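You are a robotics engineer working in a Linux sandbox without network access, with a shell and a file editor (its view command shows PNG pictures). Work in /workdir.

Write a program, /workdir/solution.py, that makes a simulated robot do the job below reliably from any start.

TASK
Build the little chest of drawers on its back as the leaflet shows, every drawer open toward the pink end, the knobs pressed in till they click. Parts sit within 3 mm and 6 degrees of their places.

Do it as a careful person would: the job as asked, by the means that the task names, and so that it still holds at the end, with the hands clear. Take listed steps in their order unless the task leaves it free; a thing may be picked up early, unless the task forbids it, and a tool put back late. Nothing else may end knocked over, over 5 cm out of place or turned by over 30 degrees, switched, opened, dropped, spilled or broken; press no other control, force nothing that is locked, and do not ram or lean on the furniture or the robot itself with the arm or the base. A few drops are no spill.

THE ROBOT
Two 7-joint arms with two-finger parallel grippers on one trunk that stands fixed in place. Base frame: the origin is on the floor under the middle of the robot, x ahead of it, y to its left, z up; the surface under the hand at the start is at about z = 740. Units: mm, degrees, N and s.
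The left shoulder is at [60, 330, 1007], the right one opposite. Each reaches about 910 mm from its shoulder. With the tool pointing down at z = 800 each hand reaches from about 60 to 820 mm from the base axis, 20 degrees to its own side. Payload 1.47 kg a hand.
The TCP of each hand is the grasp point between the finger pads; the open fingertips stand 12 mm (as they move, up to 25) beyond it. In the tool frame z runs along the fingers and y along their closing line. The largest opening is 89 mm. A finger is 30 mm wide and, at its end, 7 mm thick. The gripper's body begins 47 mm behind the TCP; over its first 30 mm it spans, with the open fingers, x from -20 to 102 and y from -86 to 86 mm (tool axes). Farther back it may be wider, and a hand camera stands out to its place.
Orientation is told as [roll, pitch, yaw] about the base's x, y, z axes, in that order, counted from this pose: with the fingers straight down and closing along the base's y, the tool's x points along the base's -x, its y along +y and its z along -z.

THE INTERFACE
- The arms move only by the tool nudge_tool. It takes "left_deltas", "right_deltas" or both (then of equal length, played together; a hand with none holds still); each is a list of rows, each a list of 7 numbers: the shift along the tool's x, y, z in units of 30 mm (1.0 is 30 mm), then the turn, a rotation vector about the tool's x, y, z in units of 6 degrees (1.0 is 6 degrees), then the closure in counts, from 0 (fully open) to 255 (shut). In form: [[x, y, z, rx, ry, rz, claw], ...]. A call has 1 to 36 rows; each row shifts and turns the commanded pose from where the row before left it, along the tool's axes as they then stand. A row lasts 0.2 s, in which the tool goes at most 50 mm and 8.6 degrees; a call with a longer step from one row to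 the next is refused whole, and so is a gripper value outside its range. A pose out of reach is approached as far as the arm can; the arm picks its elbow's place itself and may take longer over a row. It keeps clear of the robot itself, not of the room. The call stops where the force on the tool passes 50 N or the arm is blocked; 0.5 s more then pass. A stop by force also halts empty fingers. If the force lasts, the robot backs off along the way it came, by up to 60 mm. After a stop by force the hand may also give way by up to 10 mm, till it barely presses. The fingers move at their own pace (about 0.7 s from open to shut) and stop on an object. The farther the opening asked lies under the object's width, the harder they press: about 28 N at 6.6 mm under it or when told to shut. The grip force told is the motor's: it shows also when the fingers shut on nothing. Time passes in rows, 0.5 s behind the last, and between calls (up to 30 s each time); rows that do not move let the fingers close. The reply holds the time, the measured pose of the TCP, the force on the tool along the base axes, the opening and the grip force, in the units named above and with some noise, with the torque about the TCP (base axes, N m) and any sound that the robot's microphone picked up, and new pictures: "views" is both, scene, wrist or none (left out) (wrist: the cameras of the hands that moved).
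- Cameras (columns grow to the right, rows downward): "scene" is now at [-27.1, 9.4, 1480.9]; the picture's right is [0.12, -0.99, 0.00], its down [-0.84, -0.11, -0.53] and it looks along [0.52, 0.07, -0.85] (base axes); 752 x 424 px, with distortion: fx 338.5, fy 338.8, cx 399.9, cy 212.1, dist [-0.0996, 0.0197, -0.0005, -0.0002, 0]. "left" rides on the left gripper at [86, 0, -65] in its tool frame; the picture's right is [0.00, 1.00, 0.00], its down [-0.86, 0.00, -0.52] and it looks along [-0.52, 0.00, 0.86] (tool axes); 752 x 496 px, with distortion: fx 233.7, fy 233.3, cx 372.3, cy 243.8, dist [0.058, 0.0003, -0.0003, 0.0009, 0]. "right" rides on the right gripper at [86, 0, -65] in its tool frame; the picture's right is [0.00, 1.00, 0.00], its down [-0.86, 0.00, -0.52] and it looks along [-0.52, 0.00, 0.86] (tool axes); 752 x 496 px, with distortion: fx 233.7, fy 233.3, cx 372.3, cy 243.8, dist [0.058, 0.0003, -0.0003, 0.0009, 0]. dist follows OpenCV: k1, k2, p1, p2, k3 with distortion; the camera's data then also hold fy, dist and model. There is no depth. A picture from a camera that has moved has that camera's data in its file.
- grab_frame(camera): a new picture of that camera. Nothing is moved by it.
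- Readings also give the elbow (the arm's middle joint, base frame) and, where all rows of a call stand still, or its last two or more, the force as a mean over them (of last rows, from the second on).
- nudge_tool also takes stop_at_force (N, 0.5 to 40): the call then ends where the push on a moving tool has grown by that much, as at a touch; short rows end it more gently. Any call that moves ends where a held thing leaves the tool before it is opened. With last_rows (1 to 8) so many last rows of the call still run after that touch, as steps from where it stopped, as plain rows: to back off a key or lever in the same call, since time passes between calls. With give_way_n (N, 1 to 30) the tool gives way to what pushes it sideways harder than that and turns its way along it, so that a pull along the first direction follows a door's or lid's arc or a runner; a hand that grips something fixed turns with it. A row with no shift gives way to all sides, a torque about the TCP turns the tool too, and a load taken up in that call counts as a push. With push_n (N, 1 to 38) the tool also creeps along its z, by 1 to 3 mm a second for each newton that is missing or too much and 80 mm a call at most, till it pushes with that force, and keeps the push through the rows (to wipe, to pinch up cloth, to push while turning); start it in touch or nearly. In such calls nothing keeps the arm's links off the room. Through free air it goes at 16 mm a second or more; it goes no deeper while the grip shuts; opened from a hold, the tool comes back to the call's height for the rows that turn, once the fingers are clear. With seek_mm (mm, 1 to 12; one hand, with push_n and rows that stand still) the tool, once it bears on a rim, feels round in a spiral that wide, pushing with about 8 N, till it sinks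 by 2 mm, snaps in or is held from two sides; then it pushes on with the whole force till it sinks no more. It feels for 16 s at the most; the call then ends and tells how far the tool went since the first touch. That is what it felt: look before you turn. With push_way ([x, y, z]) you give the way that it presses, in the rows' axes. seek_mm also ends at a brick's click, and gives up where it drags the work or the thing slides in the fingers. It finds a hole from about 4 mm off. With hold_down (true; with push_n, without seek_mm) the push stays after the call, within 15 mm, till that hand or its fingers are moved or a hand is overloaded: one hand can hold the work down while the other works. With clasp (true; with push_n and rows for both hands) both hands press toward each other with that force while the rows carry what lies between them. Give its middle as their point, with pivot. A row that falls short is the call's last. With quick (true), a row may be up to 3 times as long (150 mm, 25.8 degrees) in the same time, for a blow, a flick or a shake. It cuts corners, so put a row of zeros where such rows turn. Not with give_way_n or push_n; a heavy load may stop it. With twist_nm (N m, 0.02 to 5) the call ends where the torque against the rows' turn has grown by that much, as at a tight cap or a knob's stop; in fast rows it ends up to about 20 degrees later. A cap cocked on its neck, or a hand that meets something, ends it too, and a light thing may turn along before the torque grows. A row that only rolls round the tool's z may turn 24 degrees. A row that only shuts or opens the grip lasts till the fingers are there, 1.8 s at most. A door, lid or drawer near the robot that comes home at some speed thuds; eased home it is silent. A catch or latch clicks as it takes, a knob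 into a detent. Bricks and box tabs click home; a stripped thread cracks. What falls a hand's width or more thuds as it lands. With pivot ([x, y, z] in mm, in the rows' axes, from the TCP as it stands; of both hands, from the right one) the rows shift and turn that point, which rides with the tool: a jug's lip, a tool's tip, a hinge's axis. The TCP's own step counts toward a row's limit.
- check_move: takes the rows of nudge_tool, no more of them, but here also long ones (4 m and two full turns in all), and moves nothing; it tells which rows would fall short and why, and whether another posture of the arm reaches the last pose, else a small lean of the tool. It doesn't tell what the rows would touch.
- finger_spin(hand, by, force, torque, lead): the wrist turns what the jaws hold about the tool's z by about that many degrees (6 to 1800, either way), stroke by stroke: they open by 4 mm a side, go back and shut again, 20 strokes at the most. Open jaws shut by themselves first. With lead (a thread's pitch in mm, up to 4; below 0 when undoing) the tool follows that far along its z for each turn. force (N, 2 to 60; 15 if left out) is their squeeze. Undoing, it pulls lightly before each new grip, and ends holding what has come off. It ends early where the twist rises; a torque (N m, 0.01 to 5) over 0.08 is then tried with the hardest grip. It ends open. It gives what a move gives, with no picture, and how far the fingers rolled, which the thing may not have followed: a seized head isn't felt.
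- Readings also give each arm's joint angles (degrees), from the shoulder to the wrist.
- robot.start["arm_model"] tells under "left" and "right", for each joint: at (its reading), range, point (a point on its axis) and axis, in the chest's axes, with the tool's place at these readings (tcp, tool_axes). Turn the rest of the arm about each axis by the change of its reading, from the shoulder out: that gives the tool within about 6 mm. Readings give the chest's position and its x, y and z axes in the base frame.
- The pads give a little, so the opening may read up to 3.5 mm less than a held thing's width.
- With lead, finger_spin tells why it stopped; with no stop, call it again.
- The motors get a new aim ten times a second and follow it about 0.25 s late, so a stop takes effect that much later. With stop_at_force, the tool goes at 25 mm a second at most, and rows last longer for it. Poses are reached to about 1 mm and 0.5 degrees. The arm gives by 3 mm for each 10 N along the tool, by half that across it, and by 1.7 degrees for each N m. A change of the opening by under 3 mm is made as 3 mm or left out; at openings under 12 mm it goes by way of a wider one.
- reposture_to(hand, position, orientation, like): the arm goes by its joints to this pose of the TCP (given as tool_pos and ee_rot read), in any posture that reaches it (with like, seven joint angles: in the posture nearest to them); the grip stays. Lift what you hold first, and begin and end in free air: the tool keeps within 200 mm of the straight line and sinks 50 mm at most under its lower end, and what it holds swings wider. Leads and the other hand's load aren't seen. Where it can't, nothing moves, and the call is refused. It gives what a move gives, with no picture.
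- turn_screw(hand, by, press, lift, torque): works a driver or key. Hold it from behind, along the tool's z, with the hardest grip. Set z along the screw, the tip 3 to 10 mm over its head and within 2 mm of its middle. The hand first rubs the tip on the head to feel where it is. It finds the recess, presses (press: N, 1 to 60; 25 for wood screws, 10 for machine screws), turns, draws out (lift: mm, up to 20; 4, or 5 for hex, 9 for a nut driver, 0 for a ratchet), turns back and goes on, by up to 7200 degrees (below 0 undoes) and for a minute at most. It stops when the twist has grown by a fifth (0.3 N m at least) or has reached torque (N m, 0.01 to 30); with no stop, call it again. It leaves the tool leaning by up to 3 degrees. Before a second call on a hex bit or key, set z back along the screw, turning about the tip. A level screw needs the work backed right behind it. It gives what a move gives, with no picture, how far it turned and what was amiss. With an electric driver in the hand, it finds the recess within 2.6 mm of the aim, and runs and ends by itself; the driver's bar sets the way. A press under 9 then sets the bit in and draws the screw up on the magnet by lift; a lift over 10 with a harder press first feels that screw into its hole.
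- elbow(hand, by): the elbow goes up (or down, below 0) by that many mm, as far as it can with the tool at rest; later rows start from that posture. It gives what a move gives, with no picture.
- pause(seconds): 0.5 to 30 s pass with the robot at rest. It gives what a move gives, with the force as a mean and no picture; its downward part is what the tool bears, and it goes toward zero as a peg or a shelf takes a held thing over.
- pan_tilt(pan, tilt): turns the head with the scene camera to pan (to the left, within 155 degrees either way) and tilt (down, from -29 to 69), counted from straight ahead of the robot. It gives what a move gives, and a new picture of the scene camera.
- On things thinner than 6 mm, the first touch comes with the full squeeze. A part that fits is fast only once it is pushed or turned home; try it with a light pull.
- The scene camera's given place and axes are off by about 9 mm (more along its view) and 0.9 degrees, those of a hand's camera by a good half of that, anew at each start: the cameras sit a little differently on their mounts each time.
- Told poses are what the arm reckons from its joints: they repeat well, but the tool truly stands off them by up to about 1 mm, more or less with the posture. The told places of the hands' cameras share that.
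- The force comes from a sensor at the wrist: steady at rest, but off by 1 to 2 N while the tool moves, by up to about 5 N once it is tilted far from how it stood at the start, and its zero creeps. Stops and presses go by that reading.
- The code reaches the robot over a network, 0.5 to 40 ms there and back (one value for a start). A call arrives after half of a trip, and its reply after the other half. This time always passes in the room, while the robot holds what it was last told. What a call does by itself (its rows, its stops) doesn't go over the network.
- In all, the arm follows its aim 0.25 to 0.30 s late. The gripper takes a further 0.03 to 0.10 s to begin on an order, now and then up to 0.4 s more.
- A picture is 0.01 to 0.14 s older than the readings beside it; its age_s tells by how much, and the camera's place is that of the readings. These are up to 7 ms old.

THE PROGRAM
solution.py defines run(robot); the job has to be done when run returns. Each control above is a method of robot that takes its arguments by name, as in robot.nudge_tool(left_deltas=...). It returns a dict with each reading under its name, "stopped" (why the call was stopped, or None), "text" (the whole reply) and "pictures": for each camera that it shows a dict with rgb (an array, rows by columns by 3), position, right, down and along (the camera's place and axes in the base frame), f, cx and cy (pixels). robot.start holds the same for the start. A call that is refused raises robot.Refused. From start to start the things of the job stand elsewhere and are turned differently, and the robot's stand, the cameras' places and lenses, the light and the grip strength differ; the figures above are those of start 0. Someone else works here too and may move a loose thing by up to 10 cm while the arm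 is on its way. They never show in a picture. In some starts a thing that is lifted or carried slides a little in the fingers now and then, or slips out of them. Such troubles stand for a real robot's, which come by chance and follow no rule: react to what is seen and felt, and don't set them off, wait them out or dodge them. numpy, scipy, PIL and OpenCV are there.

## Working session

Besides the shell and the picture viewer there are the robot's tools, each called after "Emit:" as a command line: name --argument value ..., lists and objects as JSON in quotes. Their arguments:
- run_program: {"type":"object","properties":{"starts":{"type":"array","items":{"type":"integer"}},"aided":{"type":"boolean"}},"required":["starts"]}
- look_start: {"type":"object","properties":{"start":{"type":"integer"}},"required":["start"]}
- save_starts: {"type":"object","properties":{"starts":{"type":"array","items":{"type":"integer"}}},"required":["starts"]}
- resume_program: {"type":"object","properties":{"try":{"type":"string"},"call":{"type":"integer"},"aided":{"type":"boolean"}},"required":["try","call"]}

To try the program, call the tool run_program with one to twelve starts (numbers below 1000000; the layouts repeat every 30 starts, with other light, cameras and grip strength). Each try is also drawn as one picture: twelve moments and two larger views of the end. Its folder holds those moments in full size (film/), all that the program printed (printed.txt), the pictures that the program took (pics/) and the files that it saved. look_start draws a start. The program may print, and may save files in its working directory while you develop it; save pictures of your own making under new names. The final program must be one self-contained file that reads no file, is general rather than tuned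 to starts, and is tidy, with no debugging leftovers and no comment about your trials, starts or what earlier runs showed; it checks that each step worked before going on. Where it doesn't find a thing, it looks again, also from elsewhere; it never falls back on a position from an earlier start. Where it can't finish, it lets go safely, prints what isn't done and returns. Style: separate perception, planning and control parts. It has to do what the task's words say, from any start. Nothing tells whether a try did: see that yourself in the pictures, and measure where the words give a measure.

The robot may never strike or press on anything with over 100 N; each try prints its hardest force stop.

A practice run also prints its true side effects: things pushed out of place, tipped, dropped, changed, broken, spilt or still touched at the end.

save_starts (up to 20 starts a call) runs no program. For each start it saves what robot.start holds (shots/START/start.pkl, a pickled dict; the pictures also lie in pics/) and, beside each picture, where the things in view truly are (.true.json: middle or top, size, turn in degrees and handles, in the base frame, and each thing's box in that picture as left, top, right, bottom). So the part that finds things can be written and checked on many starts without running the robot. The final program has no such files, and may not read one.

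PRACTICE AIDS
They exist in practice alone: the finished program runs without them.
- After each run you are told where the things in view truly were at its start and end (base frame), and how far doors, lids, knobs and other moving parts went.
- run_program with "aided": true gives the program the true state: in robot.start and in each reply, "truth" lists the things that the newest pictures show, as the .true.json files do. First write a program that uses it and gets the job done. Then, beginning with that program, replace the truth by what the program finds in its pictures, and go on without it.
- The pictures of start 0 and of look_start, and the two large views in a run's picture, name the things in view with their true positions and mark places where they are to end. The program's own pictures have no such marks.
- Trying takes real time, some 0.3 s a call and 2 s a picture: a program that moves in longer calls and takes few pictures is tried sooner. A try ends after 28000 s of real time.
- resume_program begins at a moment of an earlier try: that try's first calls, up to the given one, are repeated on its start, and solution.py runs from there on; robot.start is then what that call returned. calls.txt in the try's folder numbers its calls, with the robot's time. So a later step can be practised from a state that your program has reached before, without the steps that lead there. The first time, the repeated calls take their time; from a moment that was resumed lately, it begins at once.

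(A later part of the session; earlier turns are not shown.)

Emit:
run_program --starts '[142,143,144,145,146,147]'

```text
start 142: the program ran to its end; ended at 1205 s after 680 calls; force stops 0; side effects: none; picture: runs/057_start142/film.png
truly, at the start (base frame, mm): gold chest back middle [539.0, 203.0, 748.0], turned 102.0 degrees; blue chest sleeve middle [454.0, 377.0, 770.0], turned 177.0 degrees; two-slot divider middle [589.0, 400.0, 776.0], turned -90.0 degrees; one-slot divider middle [626.0, 400.0, 776.0], turned -90.0 degrees; one-slot divider middle [662.0, 400.0, 776.0], turned -90.0 degrees; pink little drawer middle [374.0, 106.0, 770.0], turned 109.0 degrees; pink little drawer middle [461.0, 60.0, 770.0], turned -63.0 degrees; white little drawer middle [395.0, -26.0, 770.0], turned -68.0 degrees; white little drawer middle [514.0, -38.0, 770.0], turned -99.0 degrees; teal little drawer middle [475.0, -135.0, 770.0], turned -73.0 degrees; teal little drawer middle [598.0, -27.0, 770.0], turned -113.0 degrees; drawer knob middle [784.0, -79.0, 747.0], turned 10.0 degrees; drawer knob middle [682.0, 212.0, 747.0], turned 174.0 degrees; drawer knob middle [615.0, 33.0, 747.0], turned -72.0 degrees; drawer knob middle [661.0, 271.0, 747.0], turned 117.0 degrees; drawer knob middle [592.0, -146.0, 747.0], turned -12.0 degrees
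truly, at the end (base frame, mm): gold chest back middle [543.0, 205.0, 748.0], turned 102.0 degrees; blue chest sleeve middle [543.0, 205.0, 773.0], turned 102.0 degrees; two-slot divider middle [543.0, 205.0, 773.0], turned -168.0 degrees; one-slot divider middle [522.0, 200.0, 773.0], turned 102.0 degrees; one-slot divider middle [564.0, 209.0, 773.0], turned -78.0 degrees; pink little drawer middle [579.0, 243.0, 773.0], turned 102.0 degrees; pink little drawer middle [592.0, 185.0, 773.0], turned 102.0 degrees; white little drawer middle [550.0, 176.0, 773.0], turned 102.0 degrees; white little drawer middle [538.0, 235.0, 773.0], turned 102.0 degrees; teal little drawer middle [494.0, 225.0, 773.0], turned 101.0 degrees; teal little drawer middle [507.0, 167.0, 773.0], turned 102.0 degrees; drawer knob middle [507.0, 167.0, 808.0], turned 131.0 degrees; drawer knob middle [538.0, 235.0, 808.0], turned 160.0 degrees; drawer knob middle [494.0, 225.0, 808.0], turned -166.0 degrees; drawer knob middle [592.0, 185.0, 808.0], turned -92.0 degrees; drawer knob middle [579.0, 243.0, 808.0], turned -78.0 degrees
Setback: the white drawer is not where it was
Setback: the right arm was stopped on its way: stopped (right hand): the held thing left the tool; the commanded pose is now the measured one
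The chest is built.

start 143: the program ran to its end; ended at 957 s after 550 calls; force stops 0; side effects: none; picture: runs/057_start143/film.png
truly, at the start (base frame, mm): gold chest back middle [451.0, 122.0, 748.0], turned 61.0 degrees; blue chest sleeve middle [328.0, 342.0, 770.0], turned 64.0 degrees; two-slot divider middle [489.0, 300.0, 776.0], turned -90.0 degrees; one-slot divider middle [526.0, 300.0, 776.0], turned -90.0 degrees; one-slot divider middle [562.0, 300.0, 776.0], turned -90.0 degrees; pink little drawer middle [305.0, 81.0, 770.0], turned -87.0 degrees; pink little drawer middle [413.0, -26.0, 770.0], turned -112.0 degrees; white little drawer middle [298.0, -70.0, 770.0], turned -79.0 degrees; white little drawer middle [423.0, -115.0, 770.0], turned -143.0 degrees; teal little drawer middle [266.0, -164.0, 770.0], turned -124.0 degrees; teal little drawer middle [366.0, -223.0, 770.0], turned -61.0 degrees; drawer knob middle [469.0, -209.0, 747.0], turned -65.0 degrees; drawer knob middle [490.0, -86.0, 747.0], turned 154.0 degrees; drawer knob middle [594.0, 28.0, 747.0], turned -75.0 degrees; drawer knob middle [508.0, -191.0, 747.0], turned 37.0 degrees; drawer knob middle [352.0, -12.0, 747.0], turned 91.0 degrees
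truly, at the end (base frame, mm): gold chest back middle [455.0, 124.0, 748.0], turned 61.0 degrees; blue chest sleeve middle [455.0, 124.0, 773.0], turned 61.0 degrees; two-slot divider middle [455.0, 123.0, 773.0], turned -29.0 degrees; one-slot divider middle [474.0, 113.0, 773.0], turned 61.0 degrees; one-slot divider middle [437.0, 134.0, 773.0], turned 61.0 degrees; pink little drawer middle [478.0, 77.0, 773.0], turned 61.0 degrees; pink little drawer middle [507.0, 127.0, 773.0], turned 61.0 degrees; white little drawer middle [441.0, 97.0, 773.0], turned 61.0 degrees; white little drawer middle [470.0, 150.0, 773.0], turned 61.0 degrees; teal little drawer middle [432.0, 170.0, 773.0], turned 61.0 degrees; teal little drawer middle [403.0, 118.0, 773.0], turned 61.0 degrees; drawer knob middle [432.0, 170.0, 808.0], turned -179.0 degrees; drawer knob middle [441.0, 97.0, 808.0], turned -89.0 degrees; drawer knob middle [403.0, 118.0, 808.0], turned -73.0 degrees; drawer knob middle [478.0, 77.0, 808.0], turned -97.0 degrees; drawer knob middle [507.0, 127.0, 808.0], turned -88.0 degrees
The chest is built.

start 144: the program ran to its end; ended at 1195 s after 690 calls; force stops 0; side effects: none; picture: runs/057_start144/film.png
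truly, at the start (base frame, mm): gold chest back middle [540.0, 118.0, 748.0], turned -18.0 degrees; blue chest sleeve middle [464.0, 305.0, 770.0], turned 167.0 degrees; two-slot divider middle [589.0, 300.0, 776.0], turned -90.0 degrees; one-slot divider middle [626.0, 300.0, 776.0], turned -90.0 degrees; one-slot divider middle [662.0, 300.0, 776.0], turned -90.0 degrees; pink little drawer middle [360.0, 26.0, 770.0], turned -94.0 degrees; pink little drawer middle [435.0, -17.0, 770.0], turned -86.0 degrees; white little drawer middle [526.0, -27.0, 770.0], turned -3.0 degrees; white little drawer middle [529.0, -131.0, 770.0], turned -106.0 degrees; teal little drawer middle [392.0, -171.0, 770.0], turned 135.0 degrees; teal little drawer middle [479.0, -213.0, 770.0], turned -72.0 degrees; drawer knob middle [593.0, -160.0, 747.0], turned 156.0 degrees; drawer knob middle [586.0, -210.0, 747.0], turned 139.0 degrees; drawer knob middle [613.0, -283.0, 747.0], turned -116.0 degrees; drawer knob middle [734.0, -139.0, 747.0], turned -139.0 degrees; drawer knob middle [610.0, -31.0, 747.0], turned 144.0 degrees
truly, at the end (base frame, mm): gold chest back middle [542.0, 118.0, 748.0], turned -18.0 degrees; blue chest sleeve middle [543.0, 118.0, 773.0], turned 162.0 degrees; two-slot divider middle [543.0, 118.0, 773.0], turned -108.0 degrees; one-slot divider middle [536.0, 98.0, 773.0], turned 162.0 degrees; one-slot divider middle [549.0, 138.0, 773.0], turned -18.0 degrees; pink little drawer middle [528.0, 168.0, 773.0], turned 163.0 degrees; pink little drawer middle [585.0, 151.0, 773.0], turned 162.0 degrees; white little drawer middle [571.0, 108.0, 773.0], turned 162.0 degrees; white little drawer middle [515.0, 127.0, 773.0], turned 162.0 degrees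; teal little drawer middle [502.0, 87.0, 773.0], turned 162.0 degrees; teal little drawer middle [558.0, 67.0, 773.0], turned 162.0 degrees; drawer knob middle [558.0, 67.0, 808.0], turned 131.0 degrees; drawer knob middle [528.0, 168.0, 808.0], turned 150.0 degrees; drawer knob middle [585.0, 151.0, 808.0], turned 162.0 degrees; drawer knob middle [515.0, 127.0, 808.0], turned 112.0 degrees; drawer knob middle [502.0, 87.0, 808.0], turned 143.0 degrees
Setback: the right arm was stopped on its way: stopped (right hand): the held thing left the tool; the commanded pose is now the measured one
The chest is built.

start 145: the program ran to its end; ended at 1026 s after 583 calls; force stops 0; side effects: none; picture: runs/057_start145/film.png
truly, at the start (base frame, mm): gold chest back middle [383.0, 123.0, 748.0], turned -113.0 degrees; blue chest sleeve middle [361.0, 359.0, 770.0], turned 7.0 degrees; two-slot divider middle [489.0, 300.0, 776.0], turned -90.0 degrees; one-slot divider middle [526.0, 300.0, 776.0], turned -90.0 degrees; one-slot divider middle [562.0, 300.0, 776.0], turned -90.0 degrees; pink little drawer middle [360.0, -45.0, 770.0], turned -100.0 degrees; pink little drawer middle [435.0, -31.0, 770.0], turned -46.0 degrees; white little drawer middle [281.0, -35.0, 770.0], turned -68.0 degrees; white little drawer middle [341.0, -127.0, 770.0], turned -103.0 degrees; teal little drawer middle [290.0, -239.0, 770.0], turned -66.0 degrees; teal little drawer middle [368.0, -222.0, 770.0], turned 30.0 degrees; drawer knob middle [594.0, -106.0, 747.0], turned -58.0 degrees; drawer knob middle [654.0, -185.0, 747.0], turned -128.0 degrees; drawer knob middle [408.0, -152.0, 747.0], turned -97.0 degrees; drawer knob middle [700.0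, -182.0, 747.0], turned 125.0 degrees; drawer knob middle [472.0, -158.0, 747.0], turned -160.0 degrees
truly, at the end (base frame, mm): gold chest back middle [386.0, 122.0, 748.0], turned -113.0 degrees; blue chest sleeve middle [386.0, 122.0, 773.0], turned 67.0 degrees; two-slot divider middle [386.0, 121.0, 773.0], turned -23.0 degrees; one-slot divider middle [406.0, 113.0, 773.0], turned -113.0 degrees; one-slot divider middle [366.0, 130.0, 773.0], turned -113.0 degrees; pink little drawer middle [415.0, 77.0, 773.0], turned 67.0 degrees; pink little drawer middle [438.0, 131.0, 773.0], turned 67.0 degrees; white little drawer middle [398.0, 147.0, 773.0], turned 67.0 degrees; white little drawer middle [375.0, 93.0, 773.0], turned 67.0 degrees; teal little drawer middle [358.0, 166.0, 773.0], turned 67.0 degrees; teal little drawer middle [335.0, 111.0, 773.0], turned 67.0 degrees; drawer knob middle [415.0, 77.0, 808.0], turned -103.0 degrees; drawer knob middle [375.0, 93.0, 808.0], turned -104.0 degrees; drawer knob middle [358.0, 166.0, 808.0], turned -142.0 degrees; drawer knob middle [335.0, 111.0, 808.0], turned -68.0 degrees; drawer knob middle [438.0, 131.0, 808.0], turned -84.0 degrees
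The chest is built.

start 146: the program ran to its end; ended at 1001 s after 573 calls; force stops 0; side effects: none; picture: runs/057_start146/film.png
truly, at the start (base frame, mm): gold chest back middle [493.0, 113.0, 748.0], turned 120.0 degrees; blue chest sleeve middle [390.0, 307.0, 770.0], turned -110.0 degrees; two-slot divider middle [539.0, 300.0, 776.0], turned -90.0 degrees; one-slot divider middle [576.0, 300.0, 776.0], turned -90.0 degrees; one-slot divider middle [612.0, 300.0, 776.0], turned -90.0 degrees; pink little drawer middle [356.0, -1.0, 770.0], turned 85.0 degrees; pink little drawer middle [447.0, -50.0, 770.0], turned -94.0 degrees; white little drawer middle [384.0, -136.0, 770.0], turned -43.0 degrees; white little drawer middle [458.0, -146.0, 770.0], turned -97.0 degrees; teal little drawer middle [350.0, -236.0, 770.0], turned 161.0 degrees; teal little drawer middle [462.0, -226.0, 770.0], turned -70.0 degrees; drawer knob middle [650.0, -285.0, 747.0], turned -63.0 degrees; drawer knob middle [543.0, -121.0, 747.0], turned 132.0 degrees; drawer knob middle [637.0, 19.0, 747.0], turned -102.0 degrees; drawer knob middle [505.0, -76.0, 747.0], turned -40.0 degrees; drawer knob middle [717.0, -228.0, 747.0], turned 74.0 degrees
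truly, at the end (base frame, mm): gold chest back middle [496.0, 115.0, 748.0], turned 120.0 degrees; blue chest sleeve middle [497.0, 115.0, 773.0], turned -60.0 degrees; two-slot divider middle [497.0, 115.0, 773.0], turned -149.0 degrees; one-slot divider middle [515.0, 126.0, 773.0], turned -59.0 degrees; one-slot divider middle [478.0, 104.0, 773.0], turned -60.0 degrees; pink little drawer middle [518.0, 163.0, 773.0], turned 120.0 degrees; pink little drawer middle [550.0, 111.0, 773.0], turned 120.0 degrees; white little drawer middle [511.0, 89.0, 773.0], turned 121.0 degrees; white little drawer middle [482.0, 140.0, 773.0], turned 121.0 degrees; teal little drawer middle [475.0, 67.0, 773.0], turned 121.0 degrees; teal little drawer middle [444.0, 119.0, 773.0], turned 121.0 degrees; drawer knob middle [444.0, 119.0, 808.0], turned 137.0 degrees; drawer knob middle [511.0, 89.0, 808.0], turned -123.0 degrees; drawer knob middle [475.0, 67.0, 808.0], turned -101.0 degrees; drawer knob middle [482.0, 140.0, 808.0], turned -59.0 degrees; drawer knob middle [518.0, 163.0, 808.0], turned 150.0 degrees
The chest is built.

start 147: the program ran to its end; ended at 1130 s after 642 calls; force stops 0; side effects: none; picture: runs/057_start147/film.png
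truly, at the start (base frame, mm): gold chest back middle [442.0, 102.0, 748.0], turned -91.0 degrees; blue chest sleeve middle [318.0, 256.0, 770.0], turned -90.0 degrees; two-slot divider middle [489.0, 300.0, 776.0], turned -90.0 degrees; one-slot divider middle [526.0, 300.0, 776.0], turned -90.0 degrees; one-slot divider middle [562.0, 300.0, 776.0], turned -90.0 degrees; pink little drawer middle [323.0, 26.0, 770.0], turned -92.0 degrees; pink little drawer middle [415.0, -64.0, 770.0], turned -44.0 degrees; white little drawer middle [321.0, -101.0, 770.0], turned -61.0 degrees; white little drawer middle [419.0, -140.0, 770.0], turned 163.0 degrees; teal little drawer middle [348.0, -257.0, 770.0], turned -111.0 degrees; teal little drawer middle [420.0, -211.0, 770.0], turned -88.0 degrees; drawer knob middle [644.0, -242.0, 747.0], turned 53.0 degrees; drawer knob middle [573.0, 71.0, 747.0], turned 31.0 degrees; drawer knob middle [512.0, -269.0, 747.0], turned -154.0 degrees; drawer knob middle [512.0, -158.0, 747.0], turned 116.0 degrees; drawer knob middle [469.0, -249.0, 747.0], turned 57.0 degrees
truly, at the end (base frame, mm): gold chest back middle [444.0, 104.0, 748.0], turned -91.0 degrees; blue chest sleeve middle [444.0, 104.0, 773.0], turned -90.0 degrees; two-slot divider middle [445.0, 104.0, 773.0], turned 179.0 degrees; one-slot divider middle [423.0, 104.0, 773.0], turned 89.0 degrees; one-slot divider middle [466.0, 104.0, 773.0], turned -90.0 degrees; pink little drawer middle [488.0, 74.0, 773.0], turned 89.0 degrees; pink little drawer middle [488.0, 132.0, 773.0], turned 89.0 degrees; white little drawer middle [445.0, 75.0, 773.0], turned 90.0 degrees; white little drawer middle [446.0, 133.0, 773.0], turned 89.0 degrees; teal little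 drawer middle [401.0, 134.0, 773.0], turned 90.0 degrees; teal little drawer middle [401.0, 75.0, 773.0], turned 90.0 degrees; drawer knob middle [401.0, 75.0, 808.0], turned 122.0 degrees; drawer knob middle [488.0, 132.0, 808.0], turned -91.0 degrees; drawer knob middle [446.0, 133.0, 808.0], turned 134.0 degrees; drawer knob middle [445.0, 75.0, 808.0], turned -107.0 degrees; drawer knob middle [401.0, 134.0, 808.0], turned 179.0 degrees
Setback: the pink drawer is not where it was
Setback: the teal drawer is not where it was
The chest is built.
```

```bash
cd /workdir && python3 dev/ends.py 057; for d in runs/057_*; do echo $d $(grep -c snap $d/calls.txt); done; cat dev/ends.py
```

```text
runs/057_start142 0
runs/057_start143 0
runs/057_start144 0
runs/057_start145 0
runs/057_start146 0
runs/057_start147 0
import sys,glob,json,numpy as np,cv2
rows=[]
for d in sorted(glob.glob(f'/workdir/runs/{sys.argv[1]}_start*')):
    ps=sorted(glob.glob(d+'/pics/*.png'),key=lambda p:int(p.split('/')[-1].split('_')[0]))[-1:]
    for p in ps:
        im=cv2.imread(p)[150:330,280:470]
        im=cv2.resize(im,None,fx=2.2,fy=2.2,interpolation=cv2.INTER_CUBIC);cv2.putText(im,d.split('start')[-1],(5,22),0,0.7,(0,0,255),2);rows.append(im)
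while len(rows)%3: rows.append(rows[0]*0)
cv2.imwrite('/workdir/v/ends.png',np.vstack([np.hstack(rows[i:i+3]) for i in range(0,len(rows),3)]))
```

View /workdir/v/ends.png

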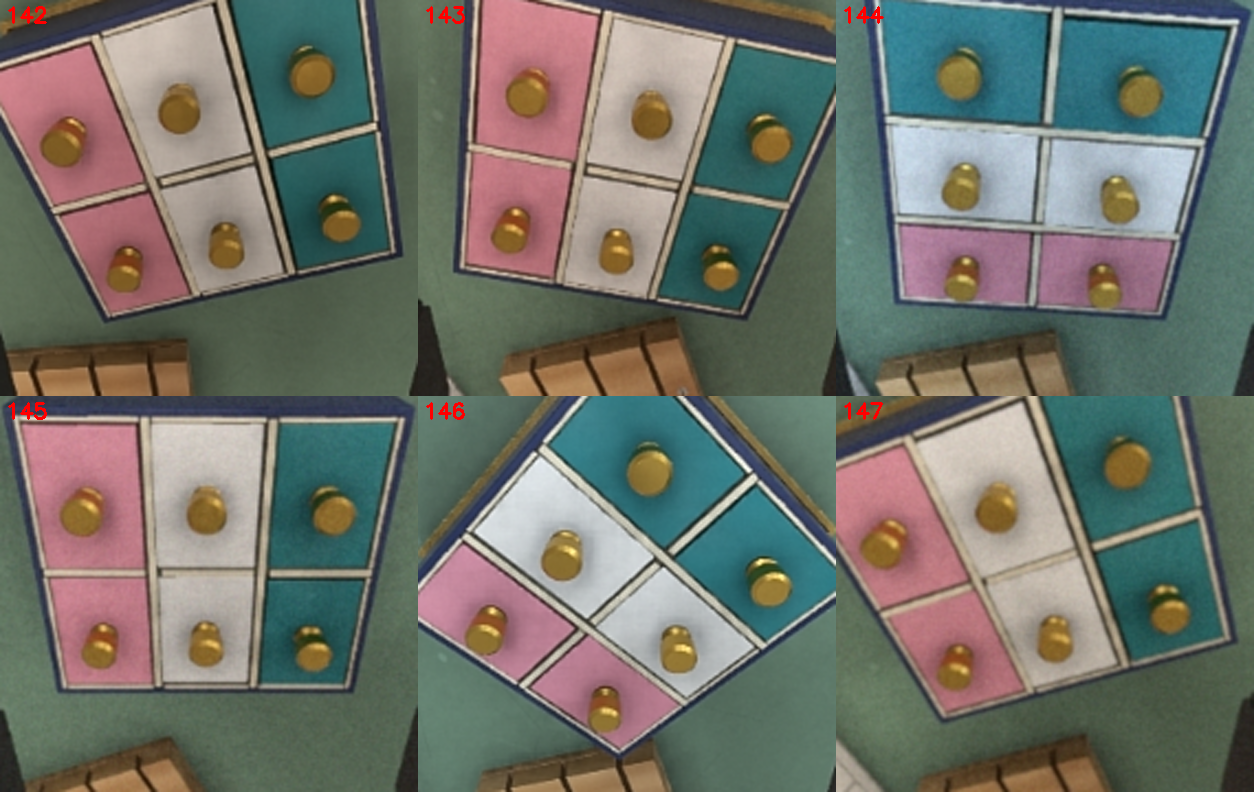

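Emit:
run_program --starts '[148,149,150,151,152,153]'

```text
start 148: the program ran to its end; ended at 1129 s after 641 calls; force stops 0; side effects: none; picture: runs/058_start148/film.png
truly, at the start (base frame, mm): gold chest back middle [519.0, 102.0, 748.0], turned -91.0 degrees; blue chest sleeve middle [380.0, 327.0, 770.0], turned 163.0 degrees; two-slot divider middle [539.0, 300.0, 776.0], turned -90.0 degrees; one-slot divider middle [576.0, 300.0, 776.0], turned -90.0 degrees; one-slot divider middle [612.0, 300.0, 776.0], turned -90.0 degrees; pink little drawer middle [360.0, -35.0, 770.0], turned -52.0 degrees; pink little drawer middle [475.0, -45.0, 770.0], turned 45.0 degrees; white little drawer middle [401.0, -181.0, 770.0], turned -107.0 degrees; white little drawer middle [480.0, -143.0, 770.0], turned -92.0 degrees; teal little drawer middle [311.0, -168.0, 770.0], turned 164.0 degrees; teal little drawer middle [534.0, -269.0, 770.0], turned -3.0 degrees; drawer knob middle [637.0, -76.0, 747.0], turned 56.0 degrees; drawer knob middle [585.0, 206.0, 747.0], turned -174.0 degrees; drawer knob middle [492.0, 223.0, 747.0], turned -5.0 degrees; drawer knob middle [394.0, 109.0, 747.0], turned -1.0 degrees; drawer knob middle [368.0, -251.0, 747.0], turned -24.0 degrees
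truly, at the end (base frame, mm): gold chest back middle [521.0, 103.0, 748.0], turned -91.0 degrees; blue chest sleeve middle [522.0, 102.0, 773.0], turned 89.0 degrees; two-slot divider middle [522.0, 103.0, 773.0], turned -1.0 degrees; one-slot divider middle [543.0, 102.0, 773.0], turned 89.0 degrees; one-slot divider middle [500.0, 103.0, 773.0], turned 89.0 degrees; pink little drawer middle [565.0, 131.0, 773.0], turned 88.0 degrees; pink little drawer middle [565.0, 72.0, 773.0], turned 89.0 degrees; white little drawer middle [522.0, 133.0, 773.0], turned 89.0 degrees; white little drawer middle [521.0, 72.0, 773.0], turned 89.0 degrees; teal little drawer middle [478.0, 74.0, 773.0], turned 89.0 degrees; teal little drawer middle [479.0, 133.0, 773.0], turned 89.0 degrees; drawer knob middle [565.0, 72.0, 808.0], turned -86.0 degrees; drawer knob middle [479.0, 133.0, 808.0], turned 133.0 degrees; drawer knob middle [522.0, 133.0, 808.0], turned 165.0 degrees; drawer knob middle [565.0, 131.0, 808.0], turned -90.0 degrees; drawer knob middle [478.0, 74.0, 808.0], turned 140.0 degrees
Setback: the white drawer is not where it was
The chest is built.

start 149: the program ran to its end; ended at 965 s after 568 calls; force stops 0; side effects: none; picture: runs/058_start149/film.png
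truly, at the start (base frame, mm): gold chest back middle [692.0, 191.0, 748.0], turned 2.0 degrees; blue chest sleeve middle [488.0, 244.0, 770.0], turned -161.0 degrees; two-slot divider middle [639.0, 400.0, 776.0], turned -90.0 degrees; one-slot divider middle [676.0, 400.0, 776.0], turned -90.0 degrees; one-slot divider middle [712.0, 400.0, 776.0], turned -90.0 degrees; pink little drawer middle [455.0, 76.0, 770.0], turned 94.0 degrees; pink little drawer middle [535.0, 46.0, 770.0], turned -98.0 degrees; white little drawer middle [425.0, -20.0, 770.0], turned 34.0 degrees; white little drawer middle [566.0, -34.0, 770.0], turned 14.0 degrees; teal little drawer middle [470.0, -165.0, 770.0], turned 30.0 degrees; teal little drawer middle [557.0, -158.0, 770.0], turned -78.0 degrees; drawer knob middle [630.0, -12.0, 747.0], turned 120.0 degrees; drawer knob middle [596.0, 217.0, 747.0], turned 86.0 degrees; drawer knob middle [634.0, 28.0, 747.0], turned -156.0 degrees; drawer knob middle [716.0, -205.0, 747.0], turned -169.0 degrees; drawer knob middle [606.0, -84.0, 747.0], turned 2.0 degrees
truly, at the end (base frame, mm): gold chest back middle [695.0, 191.0, 748.0], turned 2.0 degrees; blue chest sleeve middle [695.0, 190.0, 773.0], turned -178.0 degrees; two-slot divider middle [696.0, 191.0, 773.0], turned -88.0 degrees; one-slot divider middle [696.0, 169.0, 773.0], turned 2.0 degrees; one-slot divider middle [695.0, 212.0, 773.0], turned -178.0 degrees; pink little drawer middle [727.0, 148.0, 773.0], turned 2.0 degrees; pink little drawer middle [668.0, 146.0, 773.0], turned 0.0 degrees; white little drawer middle [666.0, 189.0, 773.0], turned 2.0 degrees; white little drawer middle [725.0, 191.0, 773.0], turned 2.0 degrees; teal little drawer middle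 [723.0, 234.0, 773.0], turned 1.0 degrees; teal little drawer middle [665.0, 232.0, 773.0], turned 2.0 degrees; drawer knob middle [666.0, 189.0, 808.0], turned -88.0 degrees; drawer knob middle [727.0, 148.0, 808.0], turned -98.0 degrees; drawer knob middle [725.0, 191.0, 808.0], turned 98.0 degrees; drawer knob middle [668.0, 146.0, 808.0], turned -175.0 degrees; drawer knob middle [665.0, 232.0, 808.0], turned -178.0 degrees
The chest is built.

start 150: the program ran to its end; ended at 1260 s after 681 calls; force stops 0; side effects: none; picture: runs/058_start150/film.png
truly, at the start (base frame, mm): gold chest back middle [485.0, 115.0, 748.0], turned 147.0 degrees; blue chest sleeve middle [322.0, 336.0, 770.0], turned -142.0 degrees; two-slot divider middle [489.0, 300.0, 776.0], turned -90.0 degrees; one-slot divider middle [526.0, 300.0, 776.0], turned -90.0 degrees; one-slot divider middle [562.0, 300.0, 776.0], turned -90.0 degrees; pink little drawer middle [292.0, -9.0, 770.0], turned -82.0 degrees; pink little drawer middle [409.0, -35.0, 770.0], turned -97.0 degrees; white little drawer middle [340.0, -88.0, 770.0], turned -92.0 degrees; white little drawer middle [432.0, -114.0, 770.0], turned -87.0 degrees; teal little drawer middle [345.0, -237.0, 770.0], turned 164.0 degrees; teal little drawer middle [415.0, -198.0, 770.0], turned -96.0 degrees; drawer knob middle [450.0, -252.0, 747.0], turned 172.0 degrees; drawer knob middle [580.0, -211.0, 747.0], turned 40.0 degrees; drawer knob middle [498.0, -49.0, 747.0], turned -121.0 degrees; drawer knob middle [595.0, -277.0, 747.0], turned 161.0 degrees; drawer knob middle [481.0, -97.0, 747.0], turned 3.0 degrees
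truly, at the end (base frame, mm): gold chest back middle [487.0, 116.0, 748.0], turned 147.0 degrees; blue chest sleeve middle [488.0, 116.0, 773.0], turned -33.0 degrees; two-slot divider middle [488.0, 116.0, 773.0], turned -123.0 degrees; one-slot divider middle [499.0, 134.0, 773.0], turned -33.0 degrees; one-slot divider middle [476.0, 99.0, 773.0], turned -33.0 degrees; pink little drawer middle [537.0, 136.0, 773.0], turned 147.0 degrees; pink little drawer middle [486.0, 169.0, 773.0], turned 146.0 degrees; white little drawer middle [513.0, 100.0, 773.0], turned 147.0 degrees; white little drawer middle [464.0, 133.0, 773.0], turned 146.0 degrees; teal little drawer middle [440.0, 97.0, 773.0], turned 146.0 degrees; teal little drawer middle [488.0, 64.0, 773.0], turned 147.0 degrees; drawer knob middle [513.0, 100.0, 808.0], turned 146.0 degrees; drawer knob middle [464.0, 133.0, 808.0], turned 136.0 degrees; drawer knob middle [440.0, 97.0, 808.0], turned 97.0 degrees; drawer knob middle [537.0, 136.0, 808.0], turned 147.0 degrees; drawer knob middle [488.0, 64.0, 808.0], turned -108.0 degrees
Setback: the chest is not where it was
Setback: the white drawer is not where it was
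The chest is built.

start 151: the program ran to its end; ended at 969 s after 553 calls; force stops 0; side effects: none; picture: runs/058_start151/film.png
truly, at the start (base frame, mm): gold chest back middle [430.0, 156.0, 748.0], turned -86.0 degrees; blue chest sleeve middle [401.0, 349.0, 770.0], turned 172.0 degrees; two-slot divider middle [539.0, 300.0, 776.0], turned -90.0 degrees; one-slot divider middle [576.0, 300.0, 776.0], turned -90.0 degrees; one-slot divider middle [612.0, 300.0, 776.0], turned -90.0 degrees; pink little drawer middle [315.0, 1.0, 770.0], turned -156.0 degrees; pink little drawer middle [421.0, 21.0, 770.0], turned -106.0 degrees; white little drawer middle [344.0, -109.0, 770.0], turned -88.0 degrees; white little drawer middle [434.0, -93.0, 770.0], turned 135.0 degrees; teal little drawer middle [318.0, -200.0, 770.0], turned 155.0 degrees; teal little drawer middle [522.0, -158.0, 770.0], turned -90.0 degrees; drawer knob middle [561.0, -86.0, 747.0], turned 39.0 degrees; drawer knob middle [502.0, -215.0, 747.0], turned -73.0 degrees; drawer knob middle [638.0, 33.0, 747.0], turned -69.0 degrees; drawer knob middle [649.0, -244.0, 747.0], turned -175.0 degrees; drawer knob middle [635.0, 119.0, 747.0], turned 162.0 degrees
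truly, at the end (base frame, mm): gold chest back middle [431.0, 156.0, 748.0], turned -86.0 degrees; blue chest sleeve middle [432.0, 156.0, 773.0], turned 94.0 degrees; two-slot divider middle [432.0, 156.0, 773.0], turned 4.0 degrees; one-slot divider middle [411.0, 155.0, 773.0], turned -86.0 degrees; one-slot divider middle [454.0, 158.0, 773.0], turned 94.0 degrees; pink little drawer middle [474.0, 188.0, 773.0], turned 94.0 degrees; pink little drawer middle [477.0, 130.0, 773.0], turned 94.0 degrees; white little drawer middle [434.0, 127.0, 773.0], turned 94.0 degrees; white little drawer middle [431.0, 185.0, 773.0], turned 94.0 degrees; teal little drawer middle [387.0, 184.0, 773.0], turned 94.0 degrees; teal little drawer middle [392.0, 124.0, 773.0], turned 94.0 degrees; drawer knob middle [477.0, 130.0, 808.0], turned -85.0 degrees; drawer knob middle [387.0, 184.0, 808.0], turned -161.0 degrees; drawer knob middle [431.0, 185.0, 808.0], turned -83.0 degrees; drawer knob middle [474.0, 188.0, 808.0], turned -56.0 degrees; drawer knob middle [434.0, 127.0, 808.0], turned -104.0 degrees
The chest is built.

start 152: the program ran to its end; ended at 1023 s after 582 calls; force stops 0; side effects: none; picture: runs/058_start152/film.png
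truly, at the start (base frame, mm): gold chest back middle [548.0, 158.0, 748.0], turned 17.0 degrees; blue chest sleeve middle [506.0, 391.0, 770.0], turned -142.0 degrees; two-slot divider middle [639.0, 350.0, 776.0], turned -90.0 degrees; one-slot divider middle [676.0, 350.0, 776.0], turned -90.0 degrees; one-slot divider middle [712.0, 350.0, 776.0], turned -90.0 degrees; pink little drawer middle [411.0, 109.0, 770.0], turned -63.0 degrees; pink little drawer middle [567.0, 11.0, 770.0], turned 57.0 degrees; white little drawer middle [412.0, -2.0, 770.0], turned -179.0 degrees; white little drawer middle [524.0, -84.0, 770.0], turned 49.0 degrees; teal little drawer middle [476.0, -208.0, 770.0], turned 96.0 degrees; teal little drawer middle [576.0, -165.0, 770.0], turned -73.0 degrees; drawer knob middle [613.0, -76.0, 747.0], turned 45.0 degrees; drawer knob middle [765.0, -149.0, 747.0], turned -47.0 degrees; drawer knob middle [725.0, -63.0, 747.0], turned 20.0 degrees; drawer knob middle [795.0, -195.0, 747.0], turned 70.0 degrees; drawer knob middle [715.0, -216.0, 747.0], turned -120.0 degrees
truly, at the end (base frame, mm): gold chest back middle [549.0, 159.0, 748.0], turned 18.0 degrees; blue chest sleeve middle [549.0, 159.0, 773.0], turned -162.0 degrees; two-slot divider middle [549.0, 159.0, 773.0], turned 108.0 degrees; one-slot divider middle [542.0, 179.0, 773.0], turned -162.0 degrees; one-slot divider middle [556.0, 138.0, 773.0], turned 18.0 degrees; pink little drawer middle [534.0, 109.0, 773.0], turned 19.0 degrees; pink little drawer middle [591.0, 127.0, 773.0], turned 19.0 degrees; white little drawer middle [577.0, 168.0, 773.0], turned 18.0 degrees; white little drawer middle [521.0, 150.0, 773.0], turned 18.0 degrees; teal little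 drawer middle [564.0, 210.0, 773.0], turned 18.0 degrees; teal little drawer middle [507.0, 191.0, 773.0], turned 18.0 degrees; drawer knob middle [591.0, 127.0, 808.0], turned -102.0 degrees; drawer knob middle [534.0, 109.0, 808.0], turned -56.0 degrees; drawer knob middle [577.0, 168.0, 808.0], turned 9.0 degrees; drawer knob middle [507.0, 191.0, 808.0], turned -93.0 degrees; drawer knob middle [564.0, 210.0, 808.0], turned 150.0 degrees
Setback: the knob is not where it was
The chest is built.

start 153: the program ran to its end; ended at 1397 s after 743 calls; force stops 0; side effects: none; picture: runs/058_start153/film.png
truly, at the start (base frame, mm): gold chest back middle [508.0, 102.0, 748.0], turned -98.0 degrees; blue chest sleeve middle [393.0, 272.0, 770.0], turned 80.0 degrees; two-slot divider middle [539.0, 300.0, 776.0], turned -90.0 degrees; one-slot divider middle [576.0, 300.0, 776.0], turned -90.0 degrees; one-slot divider middle [612.0, 300.0, 776.0], turned -90.0 degrees; pink little drawer middle [363.0, -14.0, 770.0], turned -88.0 degrees; pink little drawer middle [464.0, -27.0, 770.0], turned -66.0 degrees; white little drawer middle [391.0, -89.0, 770.0], turned 5.0 degrees; white little drawer middle [476.0, -132.0, 770.0], turned -76.0 degrees; teal little drawer middle [303.0, -146.0, 770.0], turned -103.0 degrees; teal little drawer middle [410.0, -168.0, 770.0], turned -91.0 degrees; drawer knob middle [709.0, -242.0, 747.0], turned -48.0 degrees; drawer knob middle [552.0, -19.0, 747.0], turned -88.0 degrees; drawer knob middle [552.0, 204.0, 747.0], turned -10.0 degrees; drawer knob middle [463.0, -237.0, 747.0], turned -28.0 degrees; drawer knob middle [649.0, 28.0, 747.0], turned -68.0 degrees
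truly, at the end (base frame, mm): gold chest back middle [510.0, 102.0, 748.0], turned -97.0 degrees; blue chest sleeve middle [511.0, 102.0, 773.0], turned 83.0 degrees; two-slot divider middle [511.0, 102.0, 773.0], turned -7.0 degrees; one-slot divider middle [490.0, 105.0, 773.0], turned 83.0 degrees; one-slot divider middle [532.0, 100.0, 773.0], turned -97.0 degrees; pink little drawer middle [550.0, 68.0, 773.0], turned 83.0 degrees; pink little drawer middle [557.0, 126.0, 773.0], turned 83.0 degrees; white little drawer middle [515.0, 131.0, 773.0], turned 83.0 degrees; white little drawer middle [508.0, 73.0, 773.0], turned 83.0 degrees; teal little drawer middle [473.0, 138.0, 773.0], turned 83.0 degrees; teal little drawer middle [464.0, 79.0, 773.0], turned 83.0 degrees; drawer knob middle [515.0, 131.0, 808.0], turned 147.0 degrees; drawer knob middle [550.0, 68.0, 808.0], turned -113.0 degrees; drawer knob middle [508.0, 73.0, 808.0], turned -79.0 degrees; drawer knob middle [464.0, 79.0, 808.0], turned 133.0 degrees; drawer knob middle [473.0, 138.0, 808.0], turned 144.0 degrees
Setback: the teal drawer is not where it was
Setback: the left hand was stopped: stopped in row 4 (left hand): the held thing left the tool; the commanded pose is now the measured one
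Setback: the pink drawer is not where it was
Setback: the pink drawer is not where it was
Setback: the pink drawer is not where it was
Setback: the pink drawer is not where it was
Setback: the pink drawer is not where it was
Setback: the pink drawer is not where it was
The chest is built.
```

```bash
cd /workdir && python3 dev/ends.py 058; md5sum solution.py; cat runs/058_start153/printed.txt; ls runs/058_start153; head -5 runs/058_start153/calls.txt; grep -n "is not where it was" -B12 -A5 src/*.py | head -120
```

```text
c4c1c2a33f51de6a49bd5e2f40860e4f  solution.py
Setback: the teal drawer is not where it was
Setback: the left hand was stopped: stopped in row 4 (left hand): the held thing left the tool; the commanded pose is now the measured one
Setback: the pink drawer is not where it was
Setback: the pink drawer is not where it was
Setback: the pink drawer is not where it was
Setback: the pink drawer is not where it was
Setback: the pink drawer is not where it was
Setback: the pink drawer is not where it was
The chest is built.
calls.txt
film
film.png
pics
printed.txt
solution.py
1 1.5 s reposture_to
2 3.1 s reposture_to
3 5.1 s reposture_to
4 6.1 s reposture_to
5 8.1 s reposture_to
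src/85_fitter.py-15-    def __init__(self, scout):
src/85_fitter.py-16-        self.scout, self.rig, self.world, self.tracker = scout, scout.rig, scout.world, scout.tracker
src/85_fitter.py-17-
src/85_fitter.py-18-    def _find_again(self, thing, picture):
src/85_fitter.py-19-        """Refines the pose of the thing about to be taken; a move planned for another pose is given up."""
src/85_fitter.py-20-        if thing.kind == "knob" and not self.tracker.in_view(thing, picture):
src/85_fitter.py-21-            return
src/85_fitter.py-22-        before = thing.pose
src/85_fitter.py-23-        found = self.tracker.follow(thing, [picture])
src/85_fitter.py-24-        distance, angle = gap(before, thing.pose)
src/85_fitter.py-25-        if not found or distance > 8 or angle > 20:
src/85_fitter.py-26-            thing.lost = True
src/85_fitter.py:27:            raise Failed(f"the {thing} is not where it was")
src/85_fitter.py-28-
src/85_fitter.py-29-    @staticmethod
src/85_fitter.py-30-    def _shut_on(hand, thing, grip):
src/85_fitter.py-31-        hand.set_opening(grip.width - 7)
src/85_fitter.py-32-        if abs(hand.opening - grip.width + 1) > 3.5 or hand.opening < 0.8:
--
src/85_fitter.py-151-            taker.move(backed(taker.aim, HOVER), step=10)
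src/85_fitter.py-152-            raise
src/85_fitter.py-153-        self._let_go(giver, move.grip)
src/85_fitter.py-154-        move.hand, move.grip, thing.missed = taker, second, []
src/85_fitter.py-155-        thing.troubles += 1
src/85_fitter.py-156-        giver.go(backed(giver.aim, HOVER), step=10)
src/85_fitter.py-157-        move.watched = second.width < 10
src/85_fitter.py-158-        self._measure_hold(move)
src/85_fitter.py-159-
src/85_fitter.py-160-    def _follow_chest(self, pictures):
src/85_fitter.py-161-        if not self.tracker.follow_chest(pictures):
src/85_fitter.py-162-            self.world.base.lost = True
src/85_fitter.py:163:            raise Failed("the chest is not where it was")
src/85_fitter.py-164-
src/85_fitter.py-165-    def _aim_at_seat(self, move):
src/85_fitter.py-166-        """Measures the held part and the chest in the same pictures. Gives the tool's pose with the part seated."""
src/85_fitter.py-167-        thing, hand, pictures = move.thing, move.hand, self._measure_hold(move)
src/85_fitter.py-168-        if move.watched and self.tracker.upside_down(thing, pictures[1]):
```

View /workdir/v/ends.png

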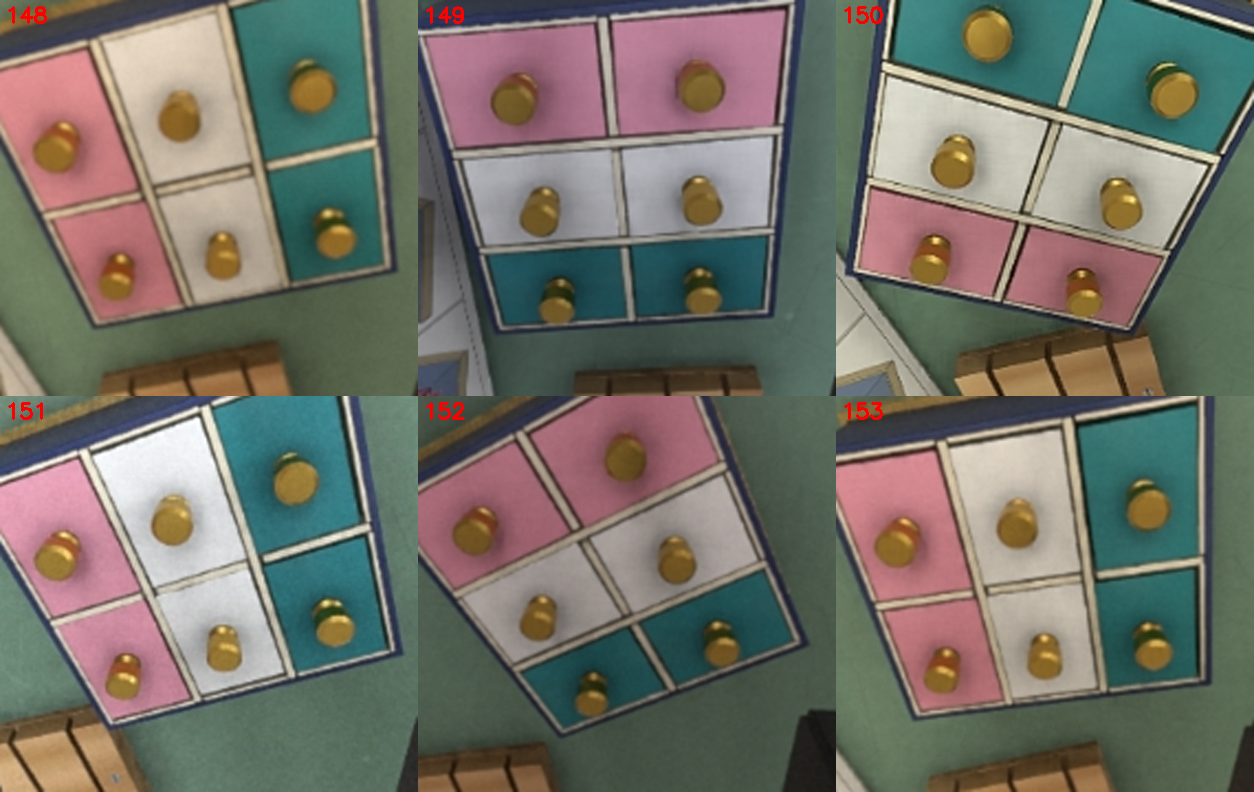

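View /workdir/runs/058_start153/film.png

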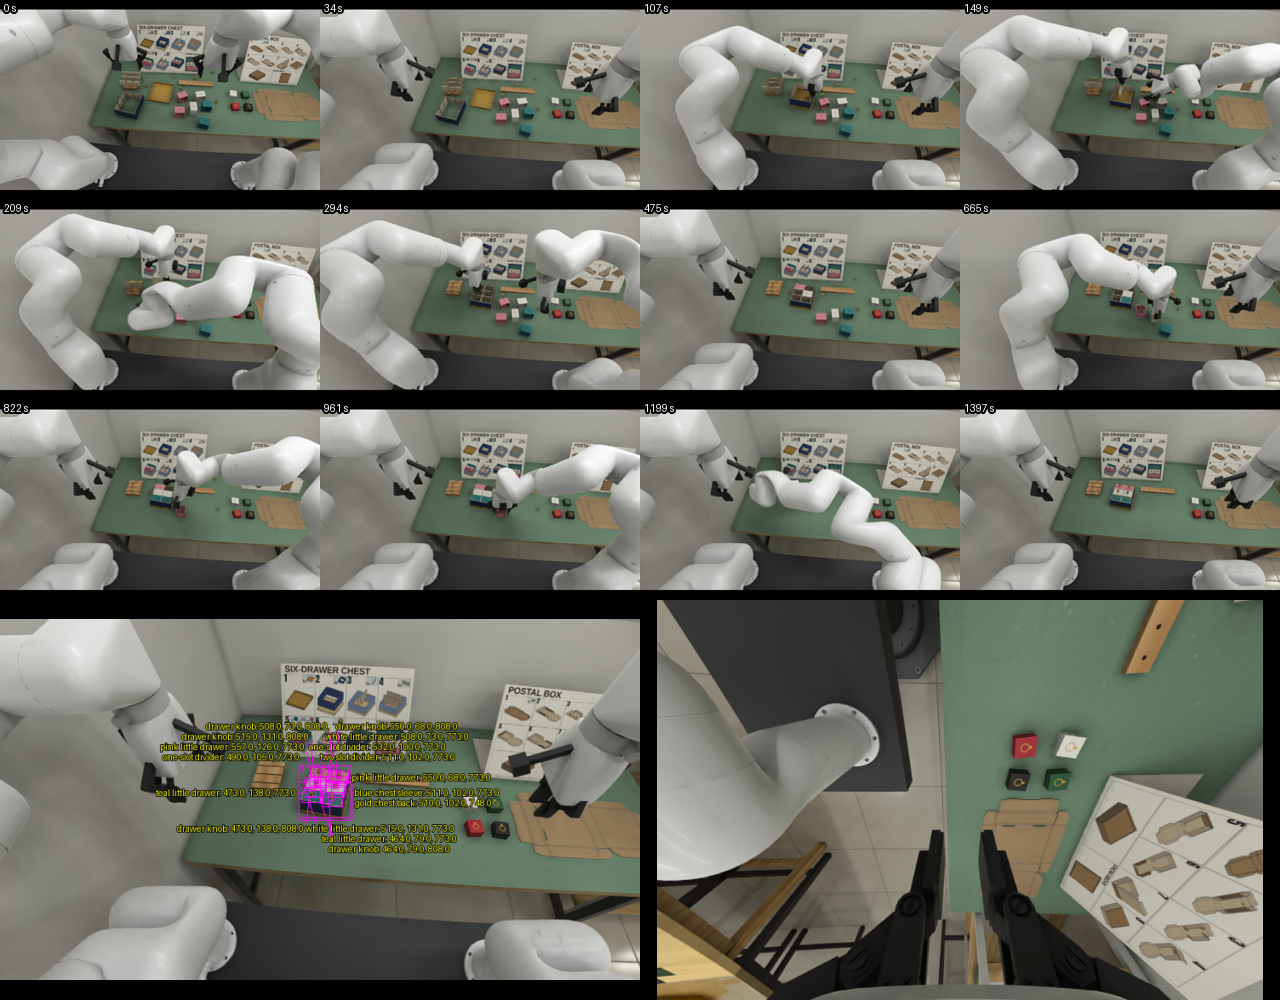

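```bash
cd /workdir && ls runs/058_start153/pics | grep png | tr '\n' ' ' | cut -c1-3500; echo; awk '$2>500 && $2<1000' runs/058_start153/calls.txt | grep -n "grab_frame\|pan_tilt" | cut -d: -f2 | tr '\n' ';' | cut -c1-3000; cat dev/raw.py; cat runs/058_start153/pics/$(ls runs/058_start153/pics | grep json | sed -n 100p)
```

```text
000_left.png 000_right.png 000_scene.png 007_scene.png 009_left.png 012_left.png 016_left.png 018_left.png 021_left.png 027_right.png 030_right.png 032_right.png 036_right.png 039_right.png 041_right.png 049_left.png 051_left.png 060_left.png 063_left.png 072_left.png 076_left.png 080_left.png 083_left.png 085_left.png 097_left.png 099_right.png 101_left.png 102_right.png 112_left.png 116_left.png 120_left.png 125_left.png 127_left.png 140_left.png 141_right.png 143_left.png 144_right.png 153_left.png 163_left.png 165_left.png 181_left.png 182_right.png 184_left.png 185_right.png 194_left.png 201_left.png 204_left.png 208_left.png 210_left.png 218_left.png 221_left.png 225_left.png 229_left.png 233_left.png 238_left.png 245_left.png 252_right.png 254_right.png 263_right.png 265_right.png 273_right.png 279_left.png 286_right.png 289_right.png 293_right.png 297_right.png 300_right.png 305_left.png 307_left.png 315_left.png 317_left.png 326_left.png 339_left.png 341_left.png 350_right.png 353_right.png 357_right.png 361_right.png 364_right.png 369_right.png 374_right.png 377_right.png 379_right.png 381_right.png 385_right.png 389_right.png 391_right.png 398_left.png 401_left.png 408_left.png 410_left.png 418_left.png 423_right.png 425_right.png 434_right.png 436_right.png 440_right.png 447_right.png 452_right.png 455_right.png 457_right.png 459_right.png 462_right.png 467_right.png 472_right.png 475_right.png 477_right.png 479_right.png 482_right.png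 487_right.png 492_right.png 495_right.png 497_right.png 499_right.png 502_right.png 507_right.png 512_right.png 515_right.png 517_right.png 519_right.png 522_right.png 527_right.png 532_right.png 535_right.png 537_right.png 539_right.png 542_right.png 546_right.png 548_right.png 557_right.png 560_right.png 566_left.png 570_left.png 572_left.png 580_left.png 583_left.png 587_left.png 591_right.png 593_right.png 595_right.png 599_left.png 601_left.png 604_left.png 606_left.png 610_right.png 612_right.png 614_right.png 619_right.png 621_right.png 630_right.png 632_right.png 644_right.png 646_right.png 657_right.png 659_right.png 670_right.png 672_right.png 682_right.png 684_right.png 688_right.png 703_left.png 705_left.png 714_left.png 716_left.png 728_left.png 730_left.png 739_left.png 741_left.png 754_left.png 756_left.png 765_left.png 772_left.png 775_left.png 777_left.png 785_left.png 787_left.png 797_left.png 800_left.png 

import sys,glob,numpy as np,cv2
run,ids=sys.argv[1],sys.argv[2].split(',');k=float(sys.argv[3]);b=[int(x) for x in sys.argv[4].split(',')] if len(sys.argv)>4 else [0,0,752,496];n=int(sys.argv[5]) if len(sys.argv)>5 else 2
R=[]
for i in ids:
    im=cv2.imread(glob.glob(f'/workdir/runs/{run}/pics/{int(i):03d}_*.png')[0])[b[1]:b[3],b[0]:b[2]]
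    im=cv2.resize(im,None,fx=k,fy=k,interpolation=cv2.INTER_CUBIC);cv2.putText(im,i,(5,22),0,0.7,(0,0,255),2);R.append(im)
while len(R)%n: R.append(R[0]*0)
cv2.imwrite('/workdir/v/a.png',np.vstack([np.hstack(R[i:i+n]) for i in range(0,len(R),n)]))
{"position": [560.6, -60.5, 1025.8], "right": [-0.3129, -0.9498, -0.0025], "down": [-0.8126, 0.2664, 0.5184], "along": [-0.4917, 0.1643, -0.8551], "f": 233.7, "cx": 372.3, "cy": 243.8, "fy": 233.3, "dist": [0.058, 0.0003, -0.0003, 0.0009, 0], "model": "radial", "age_s": 0.039}
```

```bash
cd /workdir && cat src/90_job.py
```

```text
# ======================================================================================
# The job
# ======================================================================================

PATIENCE = 20    # so many failed steps and detours may be spent on one part before it is given up
SETBACKS = Failed, ArithmeticError, ValueError, cv2.error    # a fit may also break down on a hopeless picture


class Job:
    """Builds the parts in, in the leaflet's order."""

    def __init__(self, robot):
        self.rig, self.world = Rig(robot), World()
        motion = MotionPlanner(self.world, self.rig.hands)
        self.planner, self.scout = MovePlanner(self.world, motion), Scout(self.rig, self.world, motion)
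        self.fitter, self.move, self.concern = Fitter(self.scout), None, None

    @property
    def _held(self):
        return self.move.hand.load if self.move else None

    def _plan(self, things):
        """The next move. A part that has given trouble may be in the others' way, so it is tried first."""
        if self._held:
            return self.planner.onward(self._held, self.move.hand, self.move.grip) or \
                self.planner.putting_away(self._held, self.move.hand, self.move.grip)
        known = [t for t in things if not t.lost]
        return self.planner.next_move([t for t in known if 0 < t.troubles < 3]) or self.planner.next_move(known)

    def _step(self, things):
        """One search or one move. `concern` is the thing that a failure counts against."""
        missing = [t for t in things if t.lost and (t.troubles < 3 or all(other.lost for other in things))]
        if self.world.base.lost:
            self.concern = self.world.base
            self.scout.look_for(self.concern)
        elif missing and not self._held:
            self.concern = missing[0]
            self.scout.look_for(self.concern)
            self.fitter.adopt(self.concern)
        else:
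            self.concern = self._held or min((t for t in things if not t.lost), key=lambda t: t.troubles)
            move = self._plan(things)
            if move is None:
                self.concern.lost = not self._held
                self.concern.troubles += 2
                raise Failed(f"no hand can bring the {self.concern} to its place")
            self.move, self.concern = move, move.thing
            self.fitter.carry_out(move)

    def _stage(self, kind):
        """Builds in all parts of one kind and inspects the chest. Tells whether that is done."""
        kinds = ["knob"] if kind == "knob" else list(ENTRY)
        while self.world.base.troubles < PATIENCE and (not self._held or self._held.troubles < PATIENCE):
            earliest = next((parts for parts in map(self.world.loose, ENTRY) if parts), [])
            pending = earliest if earliest and list(ENTRY).index(earliest[0].kind) <= list(ENTRY).index(kind) else []
            things = [t for t in pending if t.troubles < PATIENCE]
            if pending and not things:
                return False
            try:
                if things or self.world.base.lost:
                    self._step(things)
                else:
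                    self.concern = self.world.base
                    self.fitter.inspect(*kinds)
                    return True
            except SETBACKS as failure:
                print("Setback:", failure)
                self.concern.troubles += 1
                if self.move:
                    self.fitter.withdraw(self.move)
        return False

    def build(self):
        """Tells whether the chest is complete."""
        self.scout.survey()
        for kind in ENTRY:
            if kind == "knob":
                self.scout.survey_knobs()
            if not self._stage(kind):
                return False
        return True

    def clear_away(self):
        """Sets down what is still held, and takes the hands away."""
        move = self._held and self.planner.putting_away(self._held, self.move.hand, self.move.grip)
        if move:
            with contextlib.suppress(*SETBACKS):
                self.fitter.set_down(move)
        if self._held:
            self.fitter.leave_below(self.move)
        for hand in self.scout.motion.parking:
            self.scout.park(hand)


def run(robot):
    job, complete = Job(robot), False
    try:
        complete = job.build()
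    except SETBACKS as failure:
        print("Stopped:", failure)
    try:
        job.clear_away()
    except SETBACKS as failure:
        print("The hands may not be clear:", failure)
    if complete:
        print("The chest is built.")
    else:
        loose = ", ".join(str(thing) for thing in job.world.loose(*ENTRY))
        print(f"Not built in: {loose}." if loose else "The last check of the chest failed.")
```

```bash
cd /workdir && python3 dev/raw.py 058_start153 436,440,447,452,455,457,459,462,467,542,546,548 0.56 0,0,752,496 3
```

```text
(no output)
```

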